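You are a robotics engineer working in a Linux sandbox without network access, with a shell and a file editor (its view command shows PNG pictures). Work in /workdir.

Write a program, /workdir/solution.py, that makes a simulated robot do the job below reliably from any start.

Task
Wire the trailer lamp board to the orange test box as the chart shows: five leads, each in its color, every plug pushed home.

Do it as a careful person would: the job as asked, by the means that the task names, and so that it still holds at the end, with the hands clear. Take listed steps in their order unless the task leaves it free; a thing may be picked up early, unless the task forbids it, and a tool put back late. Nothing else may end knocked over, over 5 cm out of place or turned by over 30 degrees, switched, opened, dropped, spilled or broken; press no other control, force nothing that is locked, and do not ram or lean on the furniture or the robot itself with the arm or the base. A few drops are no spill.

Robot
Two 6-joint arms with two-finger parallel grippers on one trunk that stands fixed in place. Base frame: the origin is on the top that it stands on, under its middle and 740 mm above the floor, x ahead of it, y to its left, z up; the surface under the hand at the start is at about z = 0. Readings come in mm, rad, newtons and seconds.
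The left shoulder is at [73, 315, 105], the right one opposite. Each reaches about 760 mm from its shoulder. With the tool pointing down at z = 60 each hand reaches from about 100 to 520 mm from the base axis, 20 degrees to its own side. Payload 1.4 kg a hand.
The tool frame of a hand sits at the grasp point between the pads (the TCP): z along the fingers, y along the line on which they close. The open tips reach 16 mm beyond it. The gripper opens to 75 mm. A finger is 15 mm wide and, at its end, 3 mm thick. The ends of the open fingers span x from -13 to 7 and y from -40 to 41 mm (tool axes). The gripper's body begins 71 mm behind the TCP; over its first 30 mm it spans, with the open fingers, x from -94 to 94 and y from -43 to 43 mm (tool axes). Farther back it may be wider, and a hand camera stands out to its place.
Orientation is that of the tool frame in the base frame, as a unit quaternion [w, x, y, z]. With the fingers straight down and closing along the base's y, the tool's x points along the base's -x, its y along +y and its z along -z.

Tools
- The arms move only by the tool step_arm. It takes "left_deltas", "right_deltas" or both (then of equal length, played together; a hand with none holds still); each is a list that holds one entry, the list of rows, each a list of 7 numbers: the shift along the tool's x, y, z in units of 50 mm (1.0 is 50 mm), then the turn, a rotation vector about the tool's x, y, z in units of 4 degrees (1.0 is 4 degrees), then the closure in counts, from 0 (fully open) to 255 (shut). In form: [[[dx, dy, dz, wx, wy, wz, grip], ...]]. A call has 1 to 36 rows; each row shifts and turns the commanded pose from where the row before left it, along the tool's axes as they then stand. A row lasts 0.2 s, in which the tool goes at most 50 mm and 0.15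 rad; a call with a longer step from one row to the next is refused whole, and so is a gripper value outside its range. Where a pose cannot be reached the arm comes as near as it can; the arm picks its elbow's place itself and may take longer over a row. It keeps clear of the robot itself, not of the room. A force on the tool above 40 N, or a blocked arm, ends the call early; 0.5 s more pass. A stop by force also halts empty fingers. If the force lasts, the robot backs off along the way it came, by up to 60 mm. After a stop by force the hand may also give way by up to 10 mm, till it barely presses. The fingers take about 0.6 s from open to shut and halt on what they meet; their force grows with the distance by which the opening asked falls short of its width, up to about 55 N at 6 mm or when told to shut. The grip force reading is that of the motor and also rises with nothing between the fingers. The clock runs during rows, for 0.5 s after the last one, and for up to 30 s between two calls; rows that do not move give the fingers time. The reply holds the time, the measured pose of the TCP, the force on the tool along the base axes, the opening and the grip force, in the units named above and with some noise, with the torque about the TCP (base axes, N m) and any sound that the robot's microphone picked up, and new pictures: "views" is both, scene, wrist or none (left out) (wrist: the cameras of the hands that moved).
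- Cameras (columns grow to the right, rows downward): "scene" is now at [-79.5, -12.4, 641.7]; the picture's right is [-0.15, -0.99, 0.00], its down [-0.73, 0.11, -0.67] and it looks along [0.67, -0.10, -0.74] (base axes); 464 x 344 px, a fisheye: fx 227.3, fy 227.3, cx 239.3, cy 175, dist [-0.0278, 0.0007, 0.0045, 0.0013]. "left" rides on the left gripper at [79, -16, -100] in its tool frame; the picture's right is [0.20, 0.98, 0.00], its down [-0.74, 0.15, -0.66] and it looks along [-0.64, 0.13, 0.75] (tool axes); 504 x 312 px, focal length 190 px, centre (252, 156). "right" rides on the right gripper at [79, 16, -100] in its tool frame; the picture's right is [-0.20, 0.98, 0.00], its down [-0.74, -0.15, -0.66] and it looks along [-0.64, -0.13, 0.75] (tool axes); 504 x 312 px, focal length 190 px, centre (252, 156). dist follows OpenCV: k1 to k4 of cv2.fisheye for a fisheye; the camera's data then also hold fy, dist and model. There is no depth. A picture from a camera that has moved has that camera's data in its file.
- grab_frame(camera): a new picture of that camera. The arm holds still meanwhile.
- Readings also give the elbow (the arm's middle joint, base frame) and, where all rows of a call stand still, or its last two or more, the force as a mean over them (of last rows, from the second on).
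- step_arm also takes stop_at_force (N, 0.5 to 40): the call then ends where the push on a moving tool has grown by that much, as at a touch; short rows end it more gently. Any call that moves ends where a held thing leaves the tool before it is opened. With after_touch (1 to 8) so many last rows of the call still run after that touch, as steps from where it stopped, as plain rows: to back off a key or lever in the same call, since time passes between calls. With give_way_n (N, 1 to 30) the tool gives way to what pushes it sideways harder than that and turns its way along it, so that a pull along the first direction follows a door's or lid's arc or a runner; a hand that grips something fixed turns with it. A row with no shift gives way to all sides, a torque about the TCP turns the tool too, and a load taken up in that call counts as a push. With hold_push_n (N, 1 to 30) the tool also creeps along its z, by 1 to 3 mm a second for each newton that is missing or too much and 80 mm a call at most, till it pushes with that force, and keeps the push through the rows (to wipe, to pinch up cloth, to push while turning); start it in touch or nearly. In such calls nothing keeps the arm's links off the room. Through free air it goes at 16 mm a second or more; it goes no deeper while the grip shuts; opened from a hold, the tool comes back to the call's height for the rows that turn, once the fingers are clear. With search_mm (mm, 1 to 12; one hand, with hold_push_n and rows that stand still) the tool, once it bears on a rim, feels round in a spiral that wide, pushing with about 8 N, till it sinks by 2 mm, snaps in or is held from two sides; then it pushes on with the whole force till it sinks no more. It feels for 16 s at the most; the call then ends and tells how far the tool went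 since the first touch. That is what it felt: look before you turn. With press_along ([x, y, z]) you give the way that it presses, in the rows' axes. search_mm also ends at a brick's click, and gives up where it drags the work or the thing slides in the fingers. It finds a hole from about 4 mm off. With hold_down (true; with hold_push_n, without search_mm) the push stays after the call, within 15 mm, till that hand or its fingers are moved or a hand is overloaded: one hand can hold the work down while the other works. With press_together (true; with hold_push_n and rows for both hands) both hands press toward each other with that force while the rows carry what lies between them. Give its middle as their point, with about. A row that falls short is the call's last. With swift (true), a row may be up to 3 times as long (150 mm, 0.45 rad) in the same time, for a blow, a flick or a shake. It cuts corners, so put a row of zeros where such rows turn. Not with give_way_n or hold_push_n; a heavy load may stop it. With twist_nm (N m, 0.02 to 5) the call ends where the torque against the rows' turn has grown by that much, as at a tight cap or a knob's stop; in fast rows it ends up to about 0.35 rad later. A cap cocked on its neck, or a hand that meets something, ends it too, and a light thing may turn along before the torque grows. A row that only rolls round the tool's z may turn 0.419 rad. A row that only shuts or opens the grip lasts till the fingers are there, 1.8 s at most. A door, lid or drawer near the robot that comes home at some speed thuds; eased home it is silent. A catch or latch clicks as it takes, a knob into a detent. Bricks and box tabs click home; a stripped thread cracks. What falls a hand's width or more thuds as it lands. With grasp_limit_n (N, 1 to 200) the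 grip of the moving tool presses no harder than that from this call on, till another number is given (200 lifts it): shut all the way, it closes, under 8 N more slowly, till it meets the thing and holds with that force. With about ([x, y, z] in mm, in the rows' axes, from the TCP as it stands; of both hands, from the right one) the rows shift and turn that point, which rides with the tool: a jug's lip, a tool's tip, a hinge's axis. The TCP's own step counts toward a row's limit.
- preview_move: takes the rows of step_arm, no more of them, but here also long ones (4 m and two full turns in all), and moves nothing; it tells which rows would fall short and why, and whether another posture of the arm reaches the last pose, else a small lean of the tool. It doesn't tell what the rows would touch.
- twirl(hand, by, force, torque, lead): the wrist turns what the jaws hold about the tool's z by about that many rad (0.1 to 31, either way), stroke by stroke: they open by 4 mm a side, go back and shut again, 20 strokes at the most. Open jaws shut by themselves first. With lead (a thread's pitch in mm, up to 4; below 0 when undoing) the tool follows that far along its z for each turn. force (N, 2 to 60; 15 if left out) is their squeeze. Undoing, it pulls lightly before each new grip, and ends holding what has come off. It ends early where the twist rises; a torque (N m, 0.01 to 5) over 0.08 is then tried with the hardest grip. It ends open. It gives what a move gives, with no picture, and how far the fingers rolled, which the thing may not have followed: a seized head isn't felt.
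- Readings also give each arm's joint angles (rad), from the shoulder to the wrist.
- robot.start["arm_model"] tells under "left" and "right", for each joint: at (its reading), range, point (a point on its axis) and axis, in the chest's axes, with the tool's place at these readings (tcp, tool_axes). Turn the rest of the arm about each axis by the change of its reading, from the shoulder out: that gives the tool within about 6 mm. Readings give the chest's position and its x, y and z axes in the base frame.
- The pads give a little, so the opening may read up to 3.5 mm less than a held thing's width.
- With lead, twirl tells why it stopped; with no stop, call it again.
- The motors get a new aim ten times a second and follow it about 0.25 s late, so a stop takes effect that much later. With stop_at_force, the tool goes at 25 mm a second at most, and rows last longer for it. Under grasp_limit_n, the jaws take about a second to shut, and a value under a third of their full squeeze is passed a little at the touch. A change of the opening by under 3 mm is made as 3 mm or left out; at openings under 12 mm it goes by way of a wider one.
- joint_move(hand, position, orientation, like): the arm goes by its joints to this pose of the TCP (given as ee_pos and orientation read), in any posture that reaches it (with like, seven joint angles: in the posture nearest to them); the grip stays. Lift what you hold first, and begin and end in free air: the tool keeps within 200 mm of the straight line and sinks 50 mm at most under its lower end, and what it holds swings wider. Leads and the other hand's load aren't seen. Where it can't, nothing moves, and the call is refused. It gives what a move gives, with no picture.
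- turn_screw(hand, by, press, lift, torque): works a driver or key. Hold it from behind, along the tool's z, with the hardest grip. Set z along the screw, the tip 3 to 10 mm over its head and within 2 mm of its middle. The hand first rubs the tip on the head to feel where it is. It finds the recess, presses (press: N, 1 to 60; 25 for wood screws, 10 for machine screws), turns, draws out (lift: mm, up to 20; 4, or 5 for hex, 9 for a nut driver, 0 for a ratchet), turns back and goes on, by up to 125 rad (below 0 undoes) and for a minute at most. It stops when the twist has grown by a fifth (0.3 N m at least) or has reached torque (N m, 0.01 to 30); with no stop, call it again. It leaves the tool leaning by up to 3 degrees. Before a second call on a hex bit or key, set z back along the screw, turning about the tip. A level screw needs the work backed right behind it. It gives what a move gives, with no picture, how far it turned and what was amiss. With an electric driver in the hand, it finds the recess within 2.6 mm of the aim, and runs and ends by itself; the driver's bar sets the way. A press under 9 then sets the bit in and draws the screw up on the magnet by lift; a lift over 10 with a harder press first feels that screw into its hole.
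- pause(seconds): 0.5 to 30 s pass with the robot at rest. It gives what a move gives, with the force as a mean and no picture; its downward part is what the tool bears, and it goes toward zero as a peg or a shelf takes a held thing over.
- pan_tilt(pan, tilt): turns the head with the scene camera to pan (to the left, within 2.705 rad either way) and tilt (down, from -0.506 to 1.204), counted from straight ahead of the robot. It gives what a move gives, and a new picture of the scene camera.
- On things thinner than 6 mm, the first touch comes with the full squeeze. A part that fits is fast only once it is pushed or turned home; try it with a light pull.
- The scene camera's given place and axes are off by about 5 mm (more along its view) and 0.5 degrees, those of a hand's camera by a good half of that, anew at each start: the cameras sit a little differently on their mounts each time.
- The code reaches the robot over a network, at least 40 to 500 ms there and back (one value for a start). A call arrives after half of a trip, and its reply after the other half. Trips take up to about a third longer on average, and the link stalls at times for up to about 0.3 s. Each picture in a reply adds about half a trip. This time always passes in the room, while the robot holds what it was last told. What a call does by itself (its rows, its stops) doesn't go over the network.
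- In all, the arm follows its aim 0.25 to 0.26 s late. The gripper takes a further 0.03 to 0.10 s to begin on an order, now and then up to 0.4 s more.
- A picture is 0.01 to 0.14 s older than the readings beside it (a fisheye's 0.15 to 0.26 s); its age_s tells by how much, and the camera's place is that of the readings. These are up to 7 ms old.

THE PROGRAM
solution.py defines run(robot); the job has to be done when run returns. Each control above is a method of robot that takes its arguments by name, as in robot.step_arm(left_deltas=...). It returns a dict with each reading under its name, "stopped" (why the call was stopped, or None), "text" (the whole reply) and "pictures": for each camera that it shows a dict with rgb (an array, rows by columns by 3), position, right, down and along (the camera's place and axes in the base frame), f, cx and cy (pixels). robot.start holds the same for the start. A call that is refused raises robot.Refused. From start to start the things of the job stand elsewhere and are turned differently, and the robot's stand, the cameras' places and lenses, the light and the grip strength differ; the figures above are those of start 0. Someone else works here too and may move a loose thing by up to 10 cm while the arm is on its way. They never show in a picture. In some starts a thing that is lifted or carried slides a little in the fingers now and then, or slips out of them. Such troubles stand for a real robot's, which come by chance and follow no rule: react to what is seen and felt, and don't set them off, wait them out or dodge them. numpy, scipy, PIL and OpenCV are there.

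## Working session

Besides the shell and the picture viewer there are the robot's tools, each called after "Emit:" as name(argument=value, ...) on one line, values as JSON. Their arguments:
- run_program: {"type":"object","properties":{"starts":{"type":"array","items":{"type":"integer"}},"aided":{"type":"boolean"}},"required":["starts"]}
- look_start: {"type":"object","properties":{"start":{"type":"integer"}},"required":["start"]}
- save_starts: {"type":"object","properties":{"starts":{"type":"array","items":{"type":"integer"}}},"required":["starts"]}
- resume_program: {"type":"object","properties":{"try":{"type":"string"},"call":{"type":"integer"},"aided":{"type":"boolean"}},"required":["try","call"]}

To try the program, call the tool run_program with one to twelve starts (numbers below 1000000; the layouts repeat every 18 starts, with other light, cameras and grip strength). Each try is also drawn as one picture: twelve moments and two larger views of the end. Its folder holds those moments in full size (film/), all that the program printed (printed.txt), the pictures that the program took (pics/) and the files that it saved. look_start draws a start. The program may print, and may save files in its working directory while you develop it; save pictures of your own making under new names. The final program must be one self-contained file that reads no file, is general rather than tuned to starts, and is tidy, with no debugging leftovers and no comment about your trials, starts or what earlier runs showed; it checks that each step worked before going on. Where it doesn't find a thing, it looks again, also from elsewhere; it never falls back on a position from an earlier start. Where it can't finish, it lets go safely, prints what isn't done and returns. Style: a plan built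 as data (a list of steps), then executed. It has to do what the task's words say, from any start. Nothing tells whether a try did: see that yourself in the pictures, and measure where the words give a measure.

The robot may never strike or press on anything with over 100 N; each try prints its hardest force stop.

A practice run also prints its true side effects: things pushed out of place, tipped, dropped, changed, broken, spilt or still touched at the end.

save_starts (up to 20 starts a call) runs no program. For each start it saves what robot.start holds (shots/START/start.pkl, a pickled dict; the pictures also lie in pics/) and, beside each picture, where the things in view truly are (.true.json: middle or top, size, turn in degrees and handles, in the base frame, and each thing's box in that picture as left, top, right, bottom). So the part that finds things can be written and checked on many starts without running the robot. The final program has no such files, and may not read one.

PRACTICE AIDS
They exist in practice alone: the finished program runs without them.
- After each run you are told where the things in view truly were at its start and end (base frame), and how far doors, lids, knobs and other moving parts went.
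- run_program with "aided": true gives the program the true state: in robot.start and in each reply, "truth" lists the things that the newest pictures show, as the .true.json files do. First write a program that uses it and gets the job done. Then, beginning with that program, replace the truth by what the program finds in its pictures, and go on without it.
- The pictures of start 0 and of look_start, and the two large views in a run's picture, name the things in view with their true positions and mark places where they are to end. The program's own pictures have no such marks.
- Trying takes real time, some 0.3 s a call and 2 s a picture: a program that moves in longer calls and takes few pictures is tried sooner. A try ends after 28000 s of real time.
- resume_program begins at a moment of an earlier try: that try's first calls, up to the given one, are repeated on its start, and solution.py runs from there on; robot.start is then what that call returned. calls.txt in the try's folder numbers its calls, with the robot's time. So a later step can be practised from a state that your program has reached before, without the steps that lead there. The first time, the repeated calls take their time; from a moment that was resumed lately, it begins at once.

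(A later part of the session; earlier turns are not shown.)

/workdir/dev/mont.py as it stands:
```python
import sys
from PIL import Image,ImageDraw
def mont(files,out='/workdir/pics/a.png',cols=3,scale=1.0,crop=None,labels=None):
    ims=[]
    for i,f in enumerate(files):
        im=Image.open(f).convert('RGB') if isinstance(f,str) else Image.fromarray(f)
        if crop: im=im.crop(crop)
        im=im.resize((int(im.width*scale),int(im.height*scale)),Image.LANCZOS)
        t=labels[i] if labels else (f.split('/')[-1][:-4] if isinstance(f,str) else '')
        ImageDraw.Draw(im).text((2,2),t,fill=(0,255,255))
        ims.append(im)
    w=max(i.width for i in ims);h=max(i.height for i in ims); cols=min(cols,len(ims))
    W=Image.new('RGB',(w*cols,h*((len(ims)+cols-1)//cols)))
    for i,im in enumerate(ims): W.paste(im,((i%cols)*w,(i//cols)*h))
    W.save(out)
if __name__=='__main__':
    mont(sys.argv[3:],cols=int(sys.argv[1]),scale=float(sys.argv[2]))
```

View /workdir/pics/a.png

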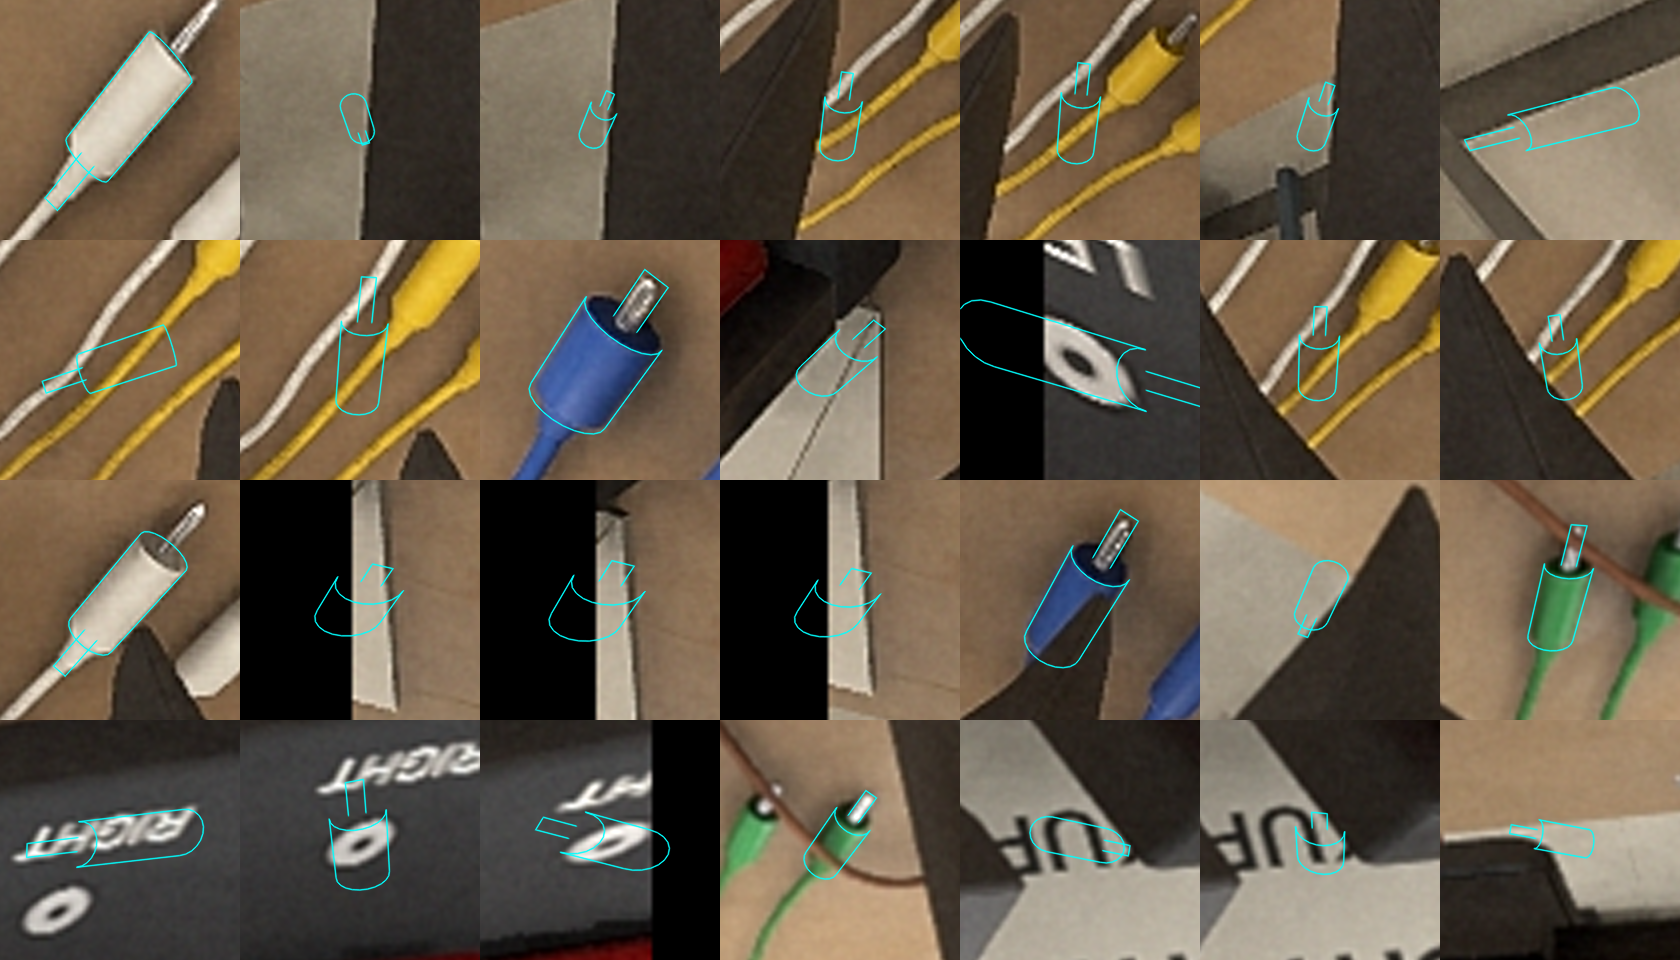

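```bash
cd /workdir && ls . src dev && wc -l src/*.py dev/*.py && cat mk.sh && cat src/a_kin.py src/b_pic.py
```

```text
.:
__pycache__
dev
mk.sh
pics
runs
shots
solution.py
src
start0
truth.py

dev:
a0.py
base.py
cal1.py
cal2.py
cal3.py
cal4.py
cal5.py
e1.py
e2.py
e3.py
e4.py
e5.py
e6.py
f1.py
f2.py
g1.py
g2.py
hdr.py
kin.py
lib.py
mont.py
t1.py
t2.py
t3.py
t4.py
t5.py

src:
a_kin.py
b_pic.py
c_plug.py
d_hand.py
e_bench.py
  127 src/a_kin.py
   75 src/b_pic.py
  114 src/c_plug.py
  133 src/d_hand.py
  235 src/e_bench.py
   18 dev/a0.py
   75 dev/base.py
   42 dev/cal1.py
   60 dev/cal2.py
   27 dev/cal3.py
   25 dev/cal4.py
   63 dev/cal5.py
   24 dev/e1.py
   19 dev/e2.py
   14 dev/e3.py
   24 dev/e4.py
   19 dev/e5.py
   40 dev/e6.py
   34 dev/f1.py
   14 dev/f2.py
    6 dev/g1.py
   16 dev/g2.py
   27 dev/hdr.py
   40 dev/kin.py
   32 dev/lib.py
   17 dev/mont.py
   19 dev/t1.py
   16 dev/t2.py
   20 dev/t3.py
   14 dev/t4.py
   17 dev/t5.py
 1406 total
#!/bin/sh
cd /workdir; cat src/*.py dev/hdr.py "$@" > solution.py; python -m py_compile solution.py
from itertools import permutations, product

import cv2
import numpy as np
from scipy.optimize import least_squares, linear_sum_assignment
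from scipy.spatial.transform import Rotation

rad, inv = np.radians, np.linalg.inv
UP = np.array([0.0, 0.0, 1.0])
RANDOM = np.random.default_rng(0)


class Trouble(Exception):
    """A step did not work out."""


# ---------------------------------------------------------------- geometry

def unit(v):
    v = np.asarray(v, float)
    return v / size(v)[..., None]


def pose(position=(0, 0, 0), turn=(0, 0, 0)):
    """A 4x4 pose, or a stack of them, from positions and rotation vectors."""
    position, turn = np.broadcast_arrays(np.asarray(position, float), np.asarray(turn, float))
    T = np.zeros(position.shape[:-1] + (4, 4))
    T[..., :3, :3] = Rotation.from_rotvec(turn.reshape(-1, 3).copy()).as_matrix().reshape(position.shape + (3,))
    T[..., :3, 3] = position
    T[..., 3, 3] = 1
    return T


def about(axis, angle):
    """A turn about the x (0), y (1) or z (2) axis."""
    return pose(turn=np.multiply.outer(angle, np.eye(3)[axis]))


def frame(position, x, y, z):
    return pose(position, Rotation.from_matrix(np.stack([x, y, z], -1)).as_rotvec())


def turn_of(T):
    return Rotation.from_matrix(T[..., :3, :3]).as_rotvec()


def apply(T, points):
    """Points given in the frame T, in the frame that T is given in."""
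    points = np.asarray(points, float)
    moved = np.atleast_2d(points) @ np.swapaxes(T[..., :3, :3], -1, -2) + T[..., None, :3, 3]
    return moved if points.ndim > 1 else moved[..., 0, :]


def size(v):
    return np.linalg.norm(v, axis=-1)


def box_distance(points, low, high):
    beyond = np.maximum(np.asarray(low) - points, points - np.asarray(high))
    return size(np.maximum(beyond, 0)) + np.minimum(beyond.max(-1), 0)


def maximise(score, guess, spread, rounds=10, count=300):
    """Cross-entropy search; score takes a stack of candidates."""
    best, mean, shape = np.array(guess, float), np.array(guess, float), np.diag(np.square(spread))
    for _ in range(rounds):
        tries = np.vstack([best, RANDOM.multivariate_normal(mean, shape, count)])
        scores = score(tries)
        elite = tries[np.argsort(-scores)[:count // 10]]
        best, shape, mean = elite[0], 0.15 * shape + np.cov(elite.T), elite.mean(0)
    return best, scores.max()


class Chain:
    """Closed-form kinematics of one arm: a yaw, three pitches, a wrist yaw and a roll."""

    JOINTS = [0, 1, 3, 4, 5, 6]

    def __init__(self, start, side):
        model, chest = start["arm_model"][side], np.array(start["chest position"])
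        self.at = np.array(model["at"])[self.JOINTS]
        self.limits = np.array(model["range"])[self.JOINTS]
        self.points = np.array(model["point"])[self.JOINTS] + chest
        self.axes = unit(np.array(model["axis"])[self.JOINTS])
        self.rest = frame(model["tcp"] + chest, *model["tool_axes"])
        self.base = self.points[0] * [1, 1, 0]
        wrist = self.points[5] + self.axes[5] * ((self.points[4] - self.points[5]) @ self.axes[5])
        self.wrist = apply(inv(self.rest), wrist)
        outward = np.cross(self.axes[1], UP)
        plane = (np.vstack([self.points[1:4], wrist]) - self.base) @ np.array([UP, outward]).T @ [1, 1j]
        self.shoulder, self.links = plane[0], np.abs(np.diff(plane))
        angles = self._angles(self.rest)[0]
        self.sense = np.sign(np.diag(self._angles(self.forward(self.at + 0.01 * np.eye(6)))[0] - angles))
        self.zero = self.at - self.sense * angles

    def shifts(self, q):
        """How each link has moved from its place in the arm model."""
        T, links = np.eye(4), []
        for angle, point, axis in zip(np.moveaxis(q - self.at, -1, 0), self.points, self.axes):
            T = T @ pose(point, np.multiply.outer(angle, axis)) @ pose(-point)
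            links.append(T)
        return links

    def forward(self, q):
        return self.shifts(q)[-1] @ self.rest

    def _angles(self, T):
        wrist = apply(T, self.wrist) - self.base
        heading = np.arctan2(wrist[..., 1], wrist[..., 0])
        local = about(2, -heading) @ T
        pitch = np.pi - np.arctan2(local[..., 0, 2], -local[..., 2, 2])
        local = about(1, np.pi - pitch) @ local
        swing = np.arcsin(np.clip(local[..., 1, 2], -1, 1))
        roll = np.arctan2(-local[..., 0, 1], -local[..., 0, 0])
        upper, fore, hand = self.links
        span = wrist[..., 2] + 1j * np.hypot(wrist[..., 0], wrist[..., 1]) - self.shoulder - hand * np.exp(1j * pitch)
        cosine = (np.abs(span) ** 2 - upper ** 2 - fore ** 2) / (2 * upper * fore)
        elbow = np.arccos(np.clip(cosine, -1, 1))
        lift = np.angle(span / (upper + fore * np.exp(1j * elbow)))
        return np.stack([-heading, lift, elbow, pitch - lift - elbow, swing, roll], -1), np.abs(cosine) < 1

    def inverse(self, T, offsets):
        """Joint readings for a tool pose, and their least distance from a limit (below 0: out of reach)."""
        angles, reached = self._angles(T)
        q = self.zero + self.sense * angles - offsets
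        room = np.minimum(q - self.limits[:, 0], self.limits[:, 1] - q).min(-1)
        return q, np.where(reached, np.minimum(room, angles[..., 2] - 0.2), -1.0)

# ---------------------------------------------------------------- pictures

class Picture:
    """A hand camera's picture, with the joint readings and the camera's pose."""

    def __init__(self, data, camera, q=None):
        self.rgb, self.camera, self.q = data["rgb"], camera, q
        self.f, self.centre = data["f"], np.array([data["cx"], data["cy"]])

    def project(self, points, camera=None):
        local = apply(inv(self.camera if camera is None else camera), points)
        return local[..., :2] / np.maximum(local[..., 2:], 1) * self.f + self.centre

    def on_level(self, pixels, height):
        """Where the lines of sight through these pixels meet a level plane."""
        rays = np.insert((pixels - self.centre) / self.f, 2, 1, -1) @ self.camera[:3, :3].T
        eye = self.camera[:3, 3]
        return eye + rays * (height - eye[2]) / np.minimum(rays[..., 2:], -1e-3)

    def holds(self, pixels, margin=2):
        return np.all((pixels > margin) & (pixels < 2 * self.centre - margin), -1)


def sample(image, pixels):
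    """The image's values at an array of places, given as rows by columns by two."""
    return cv2.remap(image.astype(np.float32, copy=False), (pixels - 0.5).astype(np.float32), None, cv2.INTER_CUBIC,
                     borderMode=cv2.BORDER_REPLICATE)


def level_grid(height, low, high, step):
    x, y = np.meshgrid(np.arange(low[0], high[0], step), np.arange(low[1], high[1], step), indexing="ij")
    return np.stack([x, y, np.full(x.shape, height)], -1).astype(float)


def find_rings(picture, height, low, high):
    """Centres of the white rings round empty sockets, on a level plane between two corners."""
    step, half = 0.75, 15
    grid = level_grid(height, low, high, step)
    pixels = picture.project(grid)
    grey = sample(picture.rgb.min(2), pixels)
    radius = step * np.hypot(*np.mgrid[-half:half + 1, -half:half + 1])
    ring = cv2.GaussianBlur(((radius > 2.2) & (radius < 7.6)).astype(np.float32), (0, 0), 1.3)
    match = np.pad(cv2.matchTemplate(grey, ring, cv2.TM_CCOEFF_NORMED), half)
    contrast = cv2.filter2D(grey, -1, (ring - ring.mean()) / ring.var() / ring.size)
    peaks = (match == cv2.dilate(match, np.ones((15, 15)))) & (match > 0.78) & (contrast > 50) & picture.holds(pixels, 10)
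    rings = []
    for i, j in np.argwhere(peaks):
        lines = np.array([match[i - 1:i + 2, j], match[i, j - 1:j + 2]])
        rings.append(grid[i, j] + step * np.r_[(lines @ [1, 0, -1]) / (lines @ [2, -4, 2]), 0])
    return np.reshape(rings, (-1, 3))


FINGER_OUTLINE = np.array([[7.3, 6.0, -5.7], [6.1, 2.7, 14.8], [6.1, 0.3, 15.1], [-5.7, 0.0, 15.3], [-18.7, 0.0, -0.7]])


def place_by_fingers(pictures, mount, opening):
    """The camera's pose on the hand, from the dark outline that the open fingers have in all pictures."""
    grey = np.percentile([p.rgb.max(2) for p in pictures], 75, axis=0).astype(np.float32)
    steps = np.linspace(0, 4, 41)
    outline = np.stack([np.interp(steps, range(5), column) for column in FINGER_OUTLINE.T], -1) + [0, opening / 2, 0]

    def contrast(shifts):
        total = -size(shifts) ** 2 / 50
        for side in (1, -1):
            pixels = pictures[0].project(outline * [1, side, 1], pose(shifts) @ mount)
            outward = side * unit(np.gradient(pixels, axis=1))[..., ::-1] * [-1, 1]
            total = total + np.mean([sample(grey, pixels + reach * outward) - sample(grey, pixels - reach * outward)
                                     for reach in (0.6, 1.5)], (0, 2))
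        return total

    shift, score = maximise(contrast, np.zeros(3), [4, 4, 4], rounds=12, count=500)
    if score < 40:
        raise Trouble("the fingers don't stand out in the pictures")
    return pose(shift) @ mount
```

```bash
cd /workdir && cat src/c_plug.py src/d_hand.py
```

```text
# ---------------------------------------------------------------- plugs
# A plug's frame lies in the middle of the sleeve's front face, with z along the pin.

SLEEVE, RADIUS, PIN = 28.0, 6.5, 14.0

# Log ratios red/green and blue/green against the bare table's, how far each may be off, and the least brightness.
COLOURS = {
    "white": ((-0.20, 0.23), (0.09, 0.13), 120),
    "brown": ((0.28, -0.03), (0.15, 0.20), 55),
    "yellow": ((-0.02, -1.05), (0.14, 0.60), 80),
    "green": ((-1.00, -0.35), (0.50, 0.40), 45),
    "blue": ((-0.70, 0.90), (0.45, 0.45), 55),
}


def chroma(rgb):
    logs = np.log(np.asarray(rgb, np.float32) + 4)
    return logs[..., [0, 2]] - logs[..., [1]]


def likeness(rgb, colour, table):
    """How much each pixel looks like a lead of this colour, from 0 to 1."""
    middle, spread, least = COLOURS[colour]
    smooth = cv2.GaussianBlur(rgb.astype(np.float32), (0, 0), 0.6)
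    off = size((chroma(smooth) - table - middle) / spread)
    return (np.clip((smooth.max(2) - least) / 30 + 0.5, 0, 1) / (1 + off ** 4)).astype(np.float32)


def plug_edges():
    """Places on a plug's outline (along, across, toward the eye), their outward ways, weights and kinds."""
    edges = []
    for side in (1, -1):
        edges += [(along, side * RADIUS, 0, 0, side, 1.0, 0) for along in np.linspace(-25, -1.5, 10)]
        edges += [(along, side * radius, 0, 0, side, 0.5, 0) for along, radius in ((-32, 3.3), (-35, 2.9))]
        edges += [(0, side * RADIUS * np.sin(a), RADIUS * np.cos(a), 1, 0, 1.0, 1) for a in (0.3, 0.55, 0.8, 1.05)]
        edges += [(-SLEEVE, side * 6.2 * np.sin(a), 6.2 * np.cos(a), -1, 0, 1.0, 2) for a in (0.85, 1.1)]
        edges += [(along, side * 1.9, 0, 0, side, 0.8, 3) for along in (4, 6.5, 9, 11.5)]
    edges.append((PIN, 0, 0, 1, 0, 2.5, 3))
    return np.array(edges)


EDGES = plug_edges()


class PlugSight:
    """Scores poses of a plug of one colour against a picture."""

    def __init__(self, picture, colour, table):
        self.picture = picture
        rgb = picture.rgb.astype(np.float32)
        self.like = likeness(rgb, colour, table)
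        metal = np.clip((rgb[..., 2] - 0.85 * np.exp(table[1] - table[0]) * rgb[..., 0] - 15) / 30, 0, 1)
        self.rgb, self.kinds = rgb, np.dstack([self.like, cv2.GaussianBlur(metal.astype(np.float32), (0, 0), 0.6)])

    def score(self, plugs, blur=1.0):
        along, across, toward, out_along, out_across, weight, kind = EDGES.T
        local = inv(self.picture.camera) @ plugs
        front, axis = local[:, None, :3, 3], local[:, None, :3, 2]
        side = unit(np.cross(axis, front))
        facing = np.sign(-(axis * front).sum(-1))
        toward = toward * np.where(kind == 2, facing, 1)
        points = front + along[:, None] * axis + across[:, None] * side + toward[..., None] * np.cross(axis, side)
        outward = out_along[:, None] * axis + out_across[:, None] * side
        pixels = self.picture.project(points, np.eye(4))
        way = self.picture.project(points + outward, np.eye(4)) - pixels
        scale = size(way)[..., None] + 1e-6
        way = blur * way / scale
        step = size(sample(self.rgb, pixels + 0.8 * way) - sample(self.rgb, pixels - 0.8 * way))
        depth = np.where(kind[:, None] == 3, np.minimum(1.5 * scale / blur, 2.0), np.minimum(3.5 * scale / blur, 2.0))
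        inner, outer = sample(self.kinds, pixels - depth * way), sample(self.kinds, pixels + 2.0 * way)
        inner, outer = [np.where(kind == 3, values[..., 1], values[..., 0]) for values in (inner, outer)]
        belongs = inner * (1 - np.where(kind == 1, 0.3, 0.9) * outer) * self.picture.holds(pixels)
        return (belongs * (0.3 + np.log1p(step / 20)) / 1.5) @ weight / weight.sum()

    def fit(self, guess, spread, pull=0.01):
        """The best pose near a guess; spread: shifts along and turns about the plug's x, y and z."""
        def poses(x):
            return guess @ pose(x[:, :3] * spread[:3], x[:, 3:] * spread[3:])

        x = np.zeros(6)
        for blur, width in ((2.0, 1.0), (1.0, 0.25)):
            x, _ = maximise(lambda x: self.score(poses(x), blur) - pull * size(x) ** 2, x, [width] * 6, rounds=7)
        best = poses(x[None])
        return best[0], self.score(best)[0]

    def lying(self, height=RADIUS):
        """All plugs that lie level at a height, each with its score."""
        picture = self.picture
        thick = cv2.distanceTransform((self.like > 0.4).astype(np.uint8), cv2.DIST_L2, 5)
        pixels = np.argwhere((thick == cv2.dilate(thick, np.ones((5, 5)))) & (thick > 1.9))[:, ::-1] + 0.5
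        points = picture.on_level(pixels, height)
        radii = sample(thick, pixels[None])[0] * apply(inv(picture.camera), points)[:, 2] / picture.f if len(pixels) else np.zeros(0)
        found, tried = [], []
        for point in points[(radii > 3.3) & (radii < 13) & (size(points - picture.camera[:3, 3]) < 420)]:
            if any(size(point - other) < 9 for other in tried):
                continue
            tried.append(point)
            heading, slide, shift = np.reshape(np.meshgrid(rad(np.arange(0, 360, 8)), np.arange(4, 25, 3), (-2, 0, 2)), (3, -1))
            starts = pose(point) @ about(2, heading) @ about(1, np.pi / 2) @ pose(np.c_[0 * slide, shift, slide])
            scores = self.score(starts, 2.0)
            if scores.max() > 0.25:
                plug, score = self.fit(starts[scores.argmax()], np.array([0, 2, 3, 0.12, 0, 0]), pull=0.002)
                found.append((score, plug))
        kept = []
        for score, plug in sorted(found, key=lambda item: -item[0]):
            if score > 0.4 and all(size(middle(plug) - middle(other)) > 11 for _, other in kept):
                kept.append((score, plug))
        return kept


def middle(plug):
    return apply(plug, [0, 0, -SLEEVE / 2])


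# ---------------------------------------------------------------- hands

HAND_BALLS = np.array([[1, 0, 8, 10], [-6, 0, -10, 20], [-16, 0, -36, 29], [-8, 24, -76, 24], [-8, -24, -76, 24],
                       [-78, 24, -76, 24], [-78, -24, -76, 24], [-44, 0, -70, 42], [-80, 0, -104, 20],
                       [-44, 0, -125, 33], [-44, 0, -166, 36], [25, 0, -123, 12], [55, 0, -119, 16], [90, 0, -110, 30]])
BACKLASH = rad([0.12, 0.05, 0.02, 0.03, 0.07, 0.05])
JOINT_SETS = np.array(list(product((0, 1), repeat=6)))


class Hand:
    """One arm with its gripper and camera. Poses are true ones: corrected for the joints' offsets and the foot's place."""

    def __init__(self, robot, side):
        self.robot, self.side, self.chain = robot, side, Chain(robot.start, side)
        self.offsets, self.foot, self.grip = np.zeros(6), np.eye(4), 0
        self.heading, self.bias = np.zeros(6), np.zeros(6)
        self.q = self.aim = np.array(robot.start[f"{side}_joint angles"])[Chain.JOINTS]
        self.note(robot.start)
        data = robot.start["pictures"][side]
        self.mount = inv(self.pose) @ frame(data["position"], data["right"], data["down"], data["along"])

    def note(self, reply):
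        self.reply = reply
        self.reading = np.array(reply[f"{self.side}_joint angles"])[Chain.JOINTS]
        self.q = np.clip(self.q, self.reading - BACKLASH, self.reading + BACKLASH)
        self.opening = reply[f"{self.side}_opening"]
        return reply

    def forward(self, q):
        return self.foot @ self.chain.forward(q + self.offsets)

    @property
    def pose(self):
        return self.forward(self.q)

    def joints(self, T):
        return self.chain.inverse(inv(self.foot) @ T, self.offsets)

    def balls(self, q):
        """Centres and radii of balls that cover the hand and then the arm."""
        links, points = [self.foot @ link for link in self.chain.shifts(q + self.offsets)], self.chain.points
        share = np.linspace(0, 1, 5)[:, None]
        parts = [apply(links[5] @ self.chain.rest, HAND_BALLS[:, :3]), apply(links[3], points[4:5]),
                 apply(links[2], points[3] + share * (points[2] - points[3])),
                 apply(links[1], points[2] + share[1:] * (points[1] - points[2]))]
        return np.concatenate(parts, -2), np.r_[HAND_BALLS[:, 3], 38, [42] * 9]

    def friction(self, q):
        """How far each joint trails its aim."""
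        reach = size((apply(self.chain.forward(q), self.chain.wrist) - self.chain.base)[:2])
        return BACKLASH + rad([0.3, max(0.35, reach / 320 - 0.15), 0.85, 0.85, 0.8, 0.65])

    def send(self, rows, **options):
        """Plays rows of shift (mm) and turn (rad); gives the reason if they were cut short."""
        rows = [[*(row[:3] / 50), *(row[3:] / rad(4)), self.grip] for row in np.asarray(rows, float)]
        for first in range(0, len(rows), 36):
            part = np.array(rows[first:first + 36]).tolist()
            reply = self.note(self.robot.step_arm(**{f"{self.side}_deltas": [part]}, **options))
            if reply["stopped"] or "out of reach" in reply["text"]:
                self.relax()
                return reply["stopped"] or "out of reach"
        return None

    def relax(self):
        """Sets the arm's aim to where it is."""
        self.aim, self.heading = self.reading, np.zeros(6)
        self.note(self.robot.joint_move(hand=self.side, position=self.reply[f"{self.side}_ee_pos"],
                                        orientation=self.reply[f"{self.side}_orientation"],
                                        like=self.reply[f"{self.side}_joint angles"]))

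    def follow(self, path, pace=25, free=True):
        """Goes through joint angles, leading each joint by its friction."""
        aims, last = [self.aim], self.q
        for q in path:
            moving = np.abs(q - last) > rad(0.03)
            self.heading = np.where(moving, np.sign(q - last), self.heading)
            aim = np.clip(q + self.bias + self.heading * self.friction(q), *(self.chain.limits + [0.01, -0.01]).T)
            ends = self.chain.forward(np.linspace(aims[-1], aim, 9))
            change = inv(ends[:-1]) @ ends[1:]
            count = 8 * max(size(change[:, :3, 3]).max(), 300 * size(turn_of(change)).max()) / pace
            aims += list(np.linspace(aims[-1], aim, int(count) + 2)[1:])
            last = q
        poses = self.chain.forward(np.array(aims))
        change = inv(poses[:-1]) @ poses[1:]
        self.aim = aims[-1]
        if len(path) > 1:
            self.q = path[-2]
        stopped = self.send(np.c_[change[:, :3, 3], turn_of(change)])
        if stopped:
            raise Trouble(f"the {self.side} arm was stopped: {stopped}")
        if free:
            self.bias = np.clip(self.bias + 0.6 * moving * (last - self.q), -rad(0.8), rad(0.8))

    def line(self, T, pace=12, free=True):
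        """Goes straight to a pose."""
        start = self.pose
        shift, turn = T[:3, 3] - start[:3, 3], turn_of(inv(start) @ T)
        share = np.linspace(0, 1, int(max(size(shift) / 12, size(turn) / 0.1)) + 2)[1:, None]
        path, room = self.joints(pose(share * shift) @ start @ pose(turn=share * turn))
        if room.min() < 0:
            raise Trouble(f"the {self.side} hand can't reach its goal")
        self.follow(path, pace, free)

    def settle(self, T, point=(0, 0, 12), within=0.8):
        """Brings a point of the hand to its place at the pose T, by those joints that do it most exactly."""
        def miss(q):
            now = self.forward(q)
            return np.concatenate([apply(T, point) - apply(now, point), 50 * turn_of(T @ inv(now))], -1)

        for _ in range(8):
            error = miss(self.q)
            if size(error) < within:
                break
            levers = (error - miss(self.q + 1e-3 * np.eye(6))).T / 1e-3
            used = levers * JOINT_SETS[:, None, :]
            across = np.swapaxes(used, 1, 2)
            steps = np.linalg.solve(across @ used + 200 * np.eye(6), across @ error[:, None])[..., 0]
            left = size(steps @ levers.T - error) ** 2 + (used ** 2).sum((1, 2)) * rad(0.12) ** 2
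            if left.argmin() == 0:
                break
            self.follow([self.q + steps[left.argmin()]], pace=12)
        return size(miss(self.q)[:3])

    def open_to(self, width):
        self.grip = round(255 * (1 - width / 75))
        self.send(np.zeros((2, 6)))

    def look(self):
        self.send(np.zeros((1, 6)), views="wrist")
        pictures = self.reply.get("pictures") or self.robot.grab_frame(camera=self.side)["pictures"]
        return Picture(pictures[self.side], self.pose @ self.mount, self.q)
```

```bash
cd /workdir && cat src/e_bench.py dev/hdr.py dev/g2.py dev/lib.py
```

```text
# ---------------------------------------------------------------- the bench

class Panel:
    """A row of five sockets. Its frame lies under the middle one, x away from the labels, y along the row."""

    def __init__(self, name, orange, height, places, solids):
        self.name, self.orange, self.height, self.solids = name, orange, height, solids
        self.row = np.array([[0, y, height] for y in places], float)
        self.place = None

    def frame(self, place=None):
        x, y, turn = self.place if place is None else place
        return pose([x, y, 0], [0, 0, turn])

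    def sockets(self, place=None):
        return apply(self.frame(place), self.row)

    def rings(self, picture, reach):
        """The empty sockets of this panel that a picture shows within some reach of their expected places."""
        sockets = self.sockets()
        rings = find_rings(picture, self.height, sockets.min(0) - reach - 12, sockets.max(0) + reach + 12)
        if not len(rings):
            return rings
        around = picture.project(rings[:, None] + [[0, 14, 0], [0, -14, 0], [14, 0, 0]])
        redness = np.median(sample(picture.rgb[..., 0] * 1.0 - picture.rgb[..., 2], around), 1)
        return rings[(redness > 70) == self.orange]

    def whole_row(self, picture):
        """Pixels of all five sockets by their number, known by their spacing; empty if one is missing."""
        rings, length = self.rings(picture, 90), self.row[0, 1] - self.row[-1, 1]
        for first, last in permutations(rings, 2):
            if abs(size(first - last) / length - 1) < 0.15 and first[1] > last[1]:
                gaps = size((first + last) / 2 + (self.row[:, 1:2] * (first - last) / length)[:, None] - rings)
                if gaps.min(1).max() < 0.04 * length:
                    return dict(enumerate(picture.project(rings[gaps.argmin(1)])))
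        return {}

    def seen(self, picture, reach=16):
        """Pixels of the sockets that are seen near their expected places, by their number."""
        rings = self.rings(picture, reach)
        gaps = size(rings[:, None] - self.sockets())
        return {gap.argmin(): pixel for gap, pixel in zip(gaps, picture.project(rings)) if gap.min() < reach}


class Bench:
    """What is known of the two hands and the things between them."""

    def __init__(self, robot):
        self.robot = robot
        self.left, self.right = self.hands = Hand(robot, "left"), Hand(robot, "right")
        self.box = Panel("test box", True, 47.5, (100, 50, 0, -50, -100), [([-52, -130, 0], [29, 130, 48])])
        self.board = Panel("lamp board", False, 35.5, (150, 70, 0, -70, -150),
                           [([-39, -210, 0], [77, 210, 36]), ([35, -210, 0], [77, 210, 92]), ([135, -250, 0], [290, 250, 275])])
        self.panels = self.box, self.board
        self.plugged = {}

    def other(self, hand):
        return self.right if hand is self.left else self.left

    def free_space(self, points):
        """Distance of points from the table, the head's post, the panels, the chart and the plugs set so far."""
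        gaps = [points[..., 2], size(points[..., :2] - [-80, 0]) - 55]
        for panel in self.panels:
            if panel.place is not None:
                local = apply(inv(panel.frame()), points)
                gaps += [box_distance(local, low, high) for low, high in panel.solids]
                gaps += [box_distance(local - panel.row[index], [-7, -7, 0], [7, 7, 45])
                         for owner, index in self.plugged if owner is panel]
        return np.min(gaps, 0)

    def clearance(self, hand, q, first=0):
        """Distance of the arm from the things on the bench, leaving out its first balls, and of the hand from its arm."""
        centres, radii = hand.balls(q)
        count = len(HAND_BALLS)
        own = size(centres[..., :count, None, :] - centres[..., None, -4:, :]) - radii[:count, None] - 45
        foot = box_distance(centres[..., :count, :] - hand.chain.base, [-50, -50, 0], [50, 50, 130]) - radii[:count]
        return np.min([(self.free_space(centres) - radii)[..., first:].min(-1), own.min((-1, -2)), foot.min(-1)], 0)

    def apart(self, hand, q, other_q=None, first=0):
        """Distance between the arms, leaving out the first balls of each against those of the other."""
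        other = self.other(hand)
        (centres, radii), (others, _) = hand.balls(q), other.balls(other.q if other_q is None else other_q)
        gaps = size(centres[..., :, None, :] - others[..., None, :, :]) - radii[:, None] - radii
        gaps[..., :first, :first] = np.inf
        return gaps.min((-1, -2))

    def travel(self, hand, goal, margin=30, pace=30):
        """Goes to joint angles, straight or by the shortest detour that keeps clear."""
        def shortfall(routes):
            share = np.linspace(0, 1, 12)[:, None]
            q = (routes[:, :-1, None] * (1 - share) + routes[:, 1:, None] * share).reshape(len(routes), -1, 6)
            tips = hand.forward(q)[..., :3, 3]
            gone = np.cumsum(size(np.diff(tips, axis=1, prepend=tips[:, :1])), 1)
            lack = 0
            for room in (self.clearance(hand, q), self.apart(hand, q)):
                need = np.minimum(room[:, :1] + 0.3 * gone, room[:, -1:] + 0.3 * (gone[:, -1:] - gone))
                lack = lack + np.maximum(np.minimum(need, margin) - room - 2, 0).max(1)
            return 100 * lack + gone[:, -1] + 60 * size(np.diff(q, axis=1)).sum(1), lack

        def routes(vias):
            vias = np.clip(vias.reshape(-1, 2, 6), *(hand.chain.limits + [0.08, -0.08]).T)
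            return np.concatenate([np.tile(hand.q, (len(vias), 1, 1)), vias, np.tile(goal, (len(vias), 1, 1))], 1)

        vias = np.linspace(hand.q, goal, 4)[1:3].ravel()
        if shortfall(routes(vias))[1][0] > 0:
            vias, _ = maximise(lambda tries: -shortfall(routes(tries))[0], vias, [0.25] * 12, rounds=7, count=150)
        if shortfall(routes(vias))[1][0] > margin / 2:
            raise Trouble(f"the {hand.side} arm finds no free way")
        hand.follow(routes(vias)[0, 1:], pace)

    def park(self, hand):
        side = np.sign(hand.chain.base[1])
        self.travel(hand, hand.joints(leaning(hand.chain.base + [90, side * 170, 200], side * rad(65), rad(30)))[0])


def leaning(position, heading, lean, roll=0.0):
    """Fingers down, but leaning toward a heading; with no roll the camera is on the low side."""
    return pose(position) @ about(2, heading) @ about(1, np.pi - lean) @ about(2, roll)


def in_clear_view(hand, T, points):
    """Whether the camera of a hand at the pose T has these points in its picture and beyond its own fingers."""
    x, y, z = np.moveaxis(apply(inv(T @ hand.mount), points), -1, 0)
    return (np.abs(x) < 1.15 * z) & (y > -0.68 * z) & (y < 0.45 * np.abs(x) - 0.32 * z) & (y < 0.5 * z)


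# ---------------------------------------------------------------- finding the panels and the arms' errors

def head_view(bench, pan=0.0, tilt=1.0):
    """The head camera's picture, and the point on a level plane that each pixel shows."""
    bench.robot.pan_tilt(pan=pan, tilt=tilt)
    bench.robot.pause(seconds=0.5)
    data = bench.robot.grab_frame(camera="scene")["pictures"]["scene"]
    camera = frame(data["position"], data["right"], data["down"], data["along"])
    lens = np.array([[data["f"], 0, data["cx"]], [0, data.get("fy", data["f"]), data["cy"]], [0, 0, 1]])

    def project(points):
        local = apply(inv(camera), points.reshape(-1, 3))
        pixels = cv2.fisheye.distortPoints((local[:, :2] / np.maximum(local[:, 2:], 1))[None], lens, np.array(data["dist"]))
        return pixels.reshape(points.shape[:-1] + (2,))

    return data["rgb"], project


def spot_box(bench):
    """Rough place of the orange box, from the head camera."""
    for pan in (0.2, -0.3, 0.7):
        rgb, project = head_view(bench, pan)
        grid = level_grid(bench.box.height, (40, -400), (560, 650), 2)
        hue, saturation, value = cv2.split(cv2.cvtColor(sample(rgb, project(grid)), cv2.COLOR_RGB2HSV))
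        orange = ((hue > 12) & (hue < 44) & (saturation > 0.67) & (value > 90)).astype(np.uint8)
        outlines, _ = cv2.findContours(cv2.morphologyEx(orange, cv2.MORPH_CLOSE, np.ones((5, 5))), cv2.RETR_EXTERNAL, cv2.CHAIN_APPROX_NONE)
        for outline in outlines:
            corners = cv2.boxPoints(cv2.minAreaRect(outline))[:, ::-1] * 2 + grid[0, 0, :2]
            short, long = sorted(np.diff(corners[:3], axis=0), key=size)
            if 230 < size(long) < 300 and 65 < size(short) < 130:
                turn = np.arctan(-long[0] / long[1])
                return np.r_[corners.mean(0) + (size(short) / 2 - 29) * np.array([np.cos(turn), np.sin(turn)]), turn]
    raise Trouble("the orange test box is not in sight")


def survey_poses(bench, hand, count):
    """Well spread joint angles from which a hand's camera sees both rows of sockets."""
    sockets = np.vstack([panel.sockets() for panel in bench.panels])
    position = sockets.mean(0) * [1, 1, 0] + RANDOM.uniform([-200, -300, 120], [80, 300, 220], (30000, 3))
    outward = np.arctan2(*(position - hand.chain.base).T[1::-1])
    heading, lean, roll = RANDOM.uniform([-0.9, 0.1, -1.9], [0.9, 1.1, 1.9], (30000, 3)).T
    T = leaning(position, outward + heading, lean, roll)
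    q, room = hand.joints(T)
    sight = (T @ hand.mount)[:, None, :3, 3] - sockets
    seen = in_clear_view(hand, T, sockets) & (sight[..., 2] / size(sight) ** 2 > 1 / 480)
    worth = seen.sum(1) + 3 * seen.reshape(-1, 2, 5).all(2).sum(1)
    good = np.flatnonzero((room > 0.15) & (worth > 3))
    good = good[(bench.clearance(hand, q[good]) > 45) & (bench.apart(hand, q[good]) > 60)]
    chosen = [good[np.argmax(worth[good] - size(sight[good]).max(1) / 1000)]]
    while len(chosen) < count:
        novelty = size((q[good, None] - q[chosen]) * [2, 1.5, 1.5, 1, 1, 0.6]).min(1)
        chosen.append(good[np.argmax(novelty * worth[good])])
    route = [chosen.pop(0)]
    while chosen:
        route.append(chosen.pop(np.argmin(size(q[chosen] - q[route[-1]]))))
    return q[route]


def adjust(bench, views):
    """Fits both arms' errors and the panels' places to the rings seen; each view has a little play of its own."""
    spread = np.r_[0.012, 0.012, 0.012, 0.06, 0.06, 0.06, 12, 6, 3, 0.012, 0.012, 0.004, 0.004, 0.004]
    mounts = [hand.mount for hand in bench.hands]

    def misses(x):
        arms, places, plays = x[:28].reshape(2, 14), x[28:34].reshape(2, 3), x[34:].reshape(-1, 6)
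        bench.box.place, bench.board.place = places
        sockets = {panel: panel.sockets() for panel in bench.panels}
        result = [(arms / spread).ravel(), plays.ravel() / 0.0015]
        for hand, mount, arm in zip(bench.hands, mounts, arms):
            hand.offsets = arm[:6]
            hand.foot = pose(hand.chain.base + arm[6:9], [*arm[9:11], 0]) @ pose(-hand.chain.base)
            hand.mount = pose([7, 0, 16], arm[11:]) @ pose([-7, 0, -16]) @ mount
            own = [n for n, view in enumerate(views) if view[0] is hand]
            for n, camera in zip(own, hand.forward([views[n][1].q for n in own] + plays[own]) @ hand.mount):
                _, picture, rows = views[n]
                picture.camera = camera
                result += [(picture.project(sockets[panel][list(row)]) - list(row.values())).ravel() / 0.12
                           for panel, row in rows.items() if row]
        return np.concatenate(result)

    x = np.r_[np.zeros(28), bench.box.place, bench.board.place, np.zeros(6 * len(views))]
    for loss in ("linear", "soft_l1"):
        x = least_squares(misses, x, x_scale="jac", loss=loss, f_scale=2, max_nfev=6).x
    say(np.round(x[:28].reshape(2, 14) * np.r_[[57.3] * 6, 1, 1, 1, [57.3] * 5], 1).tolist(), 'play', np.degrees(x[34:].std()).round(2))  #dev
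    return np.abs(misses(x))


def calibrate(bench):
    for hand in bench.hands:
        hand.line(pose([0, 0, 70]) @ leaning(hand.pose[:3, 3], np.arctan2(*(hand.pose[:3, 3] - hand.chain.base)[1::-1]), rad(28)), pace=30)
        bench.park(hand)
    bench.box.place = spot_box(bench)
    bench.board.place = bench.box.place + np.r_[115 * bench.box.frame()[:2, 0], 0]
    views = []
    for hand in bench.hands:
        pictures = []
        for q in survey_poses(bench, hand, 10):
            bench.travel(hand, q, margin=50, pace=40)
            pictures.append(hand.look())
            views.append((hand, pictures[-1], {panel: panel.whole_row(pictures[-1]) for panel in bench.panels}))
        hand.mount = place_by_fingers(pictures, hand.mount, hand.opening)
        bench.park(hand)
    adjust(bench, views)
    views = [(hand, picture, {panel: panel.seen(picture) for panel in bench.panels}) for hand, picture, _ in views]
    misses = adjust(bench, views)
    say('rings', [sum(map(len, rows.values())) for h, p, rows in views], 'miss', misses.mean().round(2), misses.max().round(1), 'box', bench.box.place * [1, 1, 57.3], 'board', bench.board.place * [1, 1, 57.3])  #dev
    STORE['views'] = [(h.side, p, {k.name: r for k, r in rows.items()}) for h, p, rows in views]  #dev

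import pickle, os, time, traceback
np.set_printoptions(precision=1, suppress=True, linewidth=220)
OUT = open('out.txt', 'w') if 'runs' in os.getcwd() else None
def say(*a): print(f'[{len(LOG)}]', *a, file=OUT, flush=True)
LOG = []; STORE = {}
class Spy:
    def __init__(s, robot): s.r = robot; s.start = robot.start; s.Refused = robot.Refused; STORE['start'] = robot.start; s.truth = {}
    def __getattr__(s, name):
        def call(**k):
            r = getattr(s.r, name)(**k)
            LOG.append(dict(r, call=name, args={a: b for a, b in k.items() if 'deltas' not in a}))
            extra = [l for l in r['text'].split('\n') if l and not l.startswith(('left_', 'right_', 'chest', 'head pan', 'time_s')) and 'joints allow' not in l]
            if name in ('step_arm', 'joint_move') and extra: say('   robot:', name, ' | '.join(extra)[:400])
            return r
        return call
def dump(bench=None):
    for k in list(STORE):
        if k == 'views': STORE[k] = [(s, p.__dict__, r) for s, p, r in STORE[k]]
    pickle.dump(dict(STORE, log=LOG), open('log.pkl', 'wb'))
def save(bench, name):
    pickle.dump(dict(n=len(LOG), hands=[{k: getattr(h, k) for k in ('offsets', 'foot', 'q', 'mount', 'aim', 'heading', 'bias', 'grip')} for h in bench.hands], places=[p.place for p in bench.panels]), open(name + '.pkl', 'wb'))
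    say('saved', name)
def restore(bench, path):
    d = pickle.load(open(path, 'rb'))
    for h, s in zip(bench.hands, d['hands']): h.__dict__.update(s)
    for p, s in zip(bench.panels, d['places']): p.place = s
def run(robot):
    try:
        bench=Bench(Spy(robot)); t=time.time()
        calibrate(bench); save(bench,'cal'); say('cpu',time.process_time())
        STORE['pics']=[]
        for hand in bench.hands:
            sg=np.sign(hand.chain.base[1]); yb=bench.box.place[1]
            for x,y,z in ((230,440,110),(330,430,100),(300,330,110),(230,360,60),(370,340,55)):
                p=np.array([x,yb+sg*y,z]); o=np.arctan2(*(p-hand.chain.base)[1::-1])
                for lean in range(5,60,5):
                    q,room=hand.joints(leaning(p,o,rad(lean),0))
                    if room>0.1: break
                bench.travel(hand,q); pic=hand.look(); STORE['pics'].append((hand.side,pic.__dict__,hand.reply.get('truth'),hand.pose,hand.opening))
            bench.park(hand)
    except Exception: say(traceback.format_exc())
    finally: dump()
import pickle,sys,glob,json; sys.path.insert(0,'/workdir/dev')
from mont import mont
import numpy as np
np.set_printoptions(precision=2,suppress=True,linewidth=200)
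def src(*names):
    return '\n'.join(open(f).read() for f in sorted(glob.glob('/workdir/src/*.py')) if not names or f.split('/')[-1][0] in names)
def start(i): return pickle.load(open(f'/workdir/shots/{i}/start.pkl','rb'))
def log(run): return pickle.load(open(glob.glob(f'/workdir/runs/{run}*/log.pkl')[0],'rb'))
def zoom(rgb,c,h,k,lines=(),dots=(),gamma=1):
    import cv2
    x,y=np.round(c).astype(int); M=np.array([[k,0,(h-x+.5)*k-.5],[0,k,(h-y+.5)*k-.5]],float)
    im=cv2.warpAffine(rgb,M,(int(2*h*k),int(2*h*k)),flags=cv2.INTER_CUBIC); im=(255*(im/255.)**gamma).astype(np.uint8)
    f=lambda u:np.round(((np.asarray(u)-[x-h,y-h])*k-.5)*16).astype(np.int32)
    for l in lines: cv2.polylines(im,[f(l)],False,(0,255,255),1,cv2.LINE_AA,4)
    for d,col in zip(dots,[(255,0,255),(0,255,255),(255,255,0),(255,0,0)]):
        for u in d: cv2.circle(im,tuple(map(int,f(u))),16,col,-1,cv2.LINE_AA,4)
    return im
def topic(d):
    p=Picture.__new__(Picture); p.__dict__.update(d); return p
def tplugs(truth,colour=''):
    out=[]
    for t in truth or []:
        if 'plug' in t['name'] and t['name'].startswith(colour):
            a=np.radians(t['yaw']+90); out.append((t['name'].split()[0],np.array(t['centre'],float),np.array([np.cos(a),np.sin(a),0]),t))
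    return out
def plug_lines(p,P):
    l=inv(p.camera)@P; f,a=l[:3,3],l[:3,2]; s=unit(np.cross(a,f)); t=np.cross(a,s); ph=np.linspace(-np.pi/2,np.pi/2,12)[:,None]
    arc=6.5*(np.sin(ph)*s+np.cos(ph)*t); fc=np.sign(-a@f); rear=6.5*(np.sin(ph)*s+fc*np.cos(ph)*t)
    L=[np.vstack([f+arc,(f-28*a+rear)[::-1],f+arc[:1]]),np.array([f+2*s,f+2*s+14*a,f-2*s+14*a,f-2*s])]
    return [p.project(x,np.eye(4)) for x in L]
def tablecol(pics):
    c=np.vstack([chroma(p.rgb[:100:3,::3]).reshape(-1,2) for p in pics]); return np.median(c,0)
```

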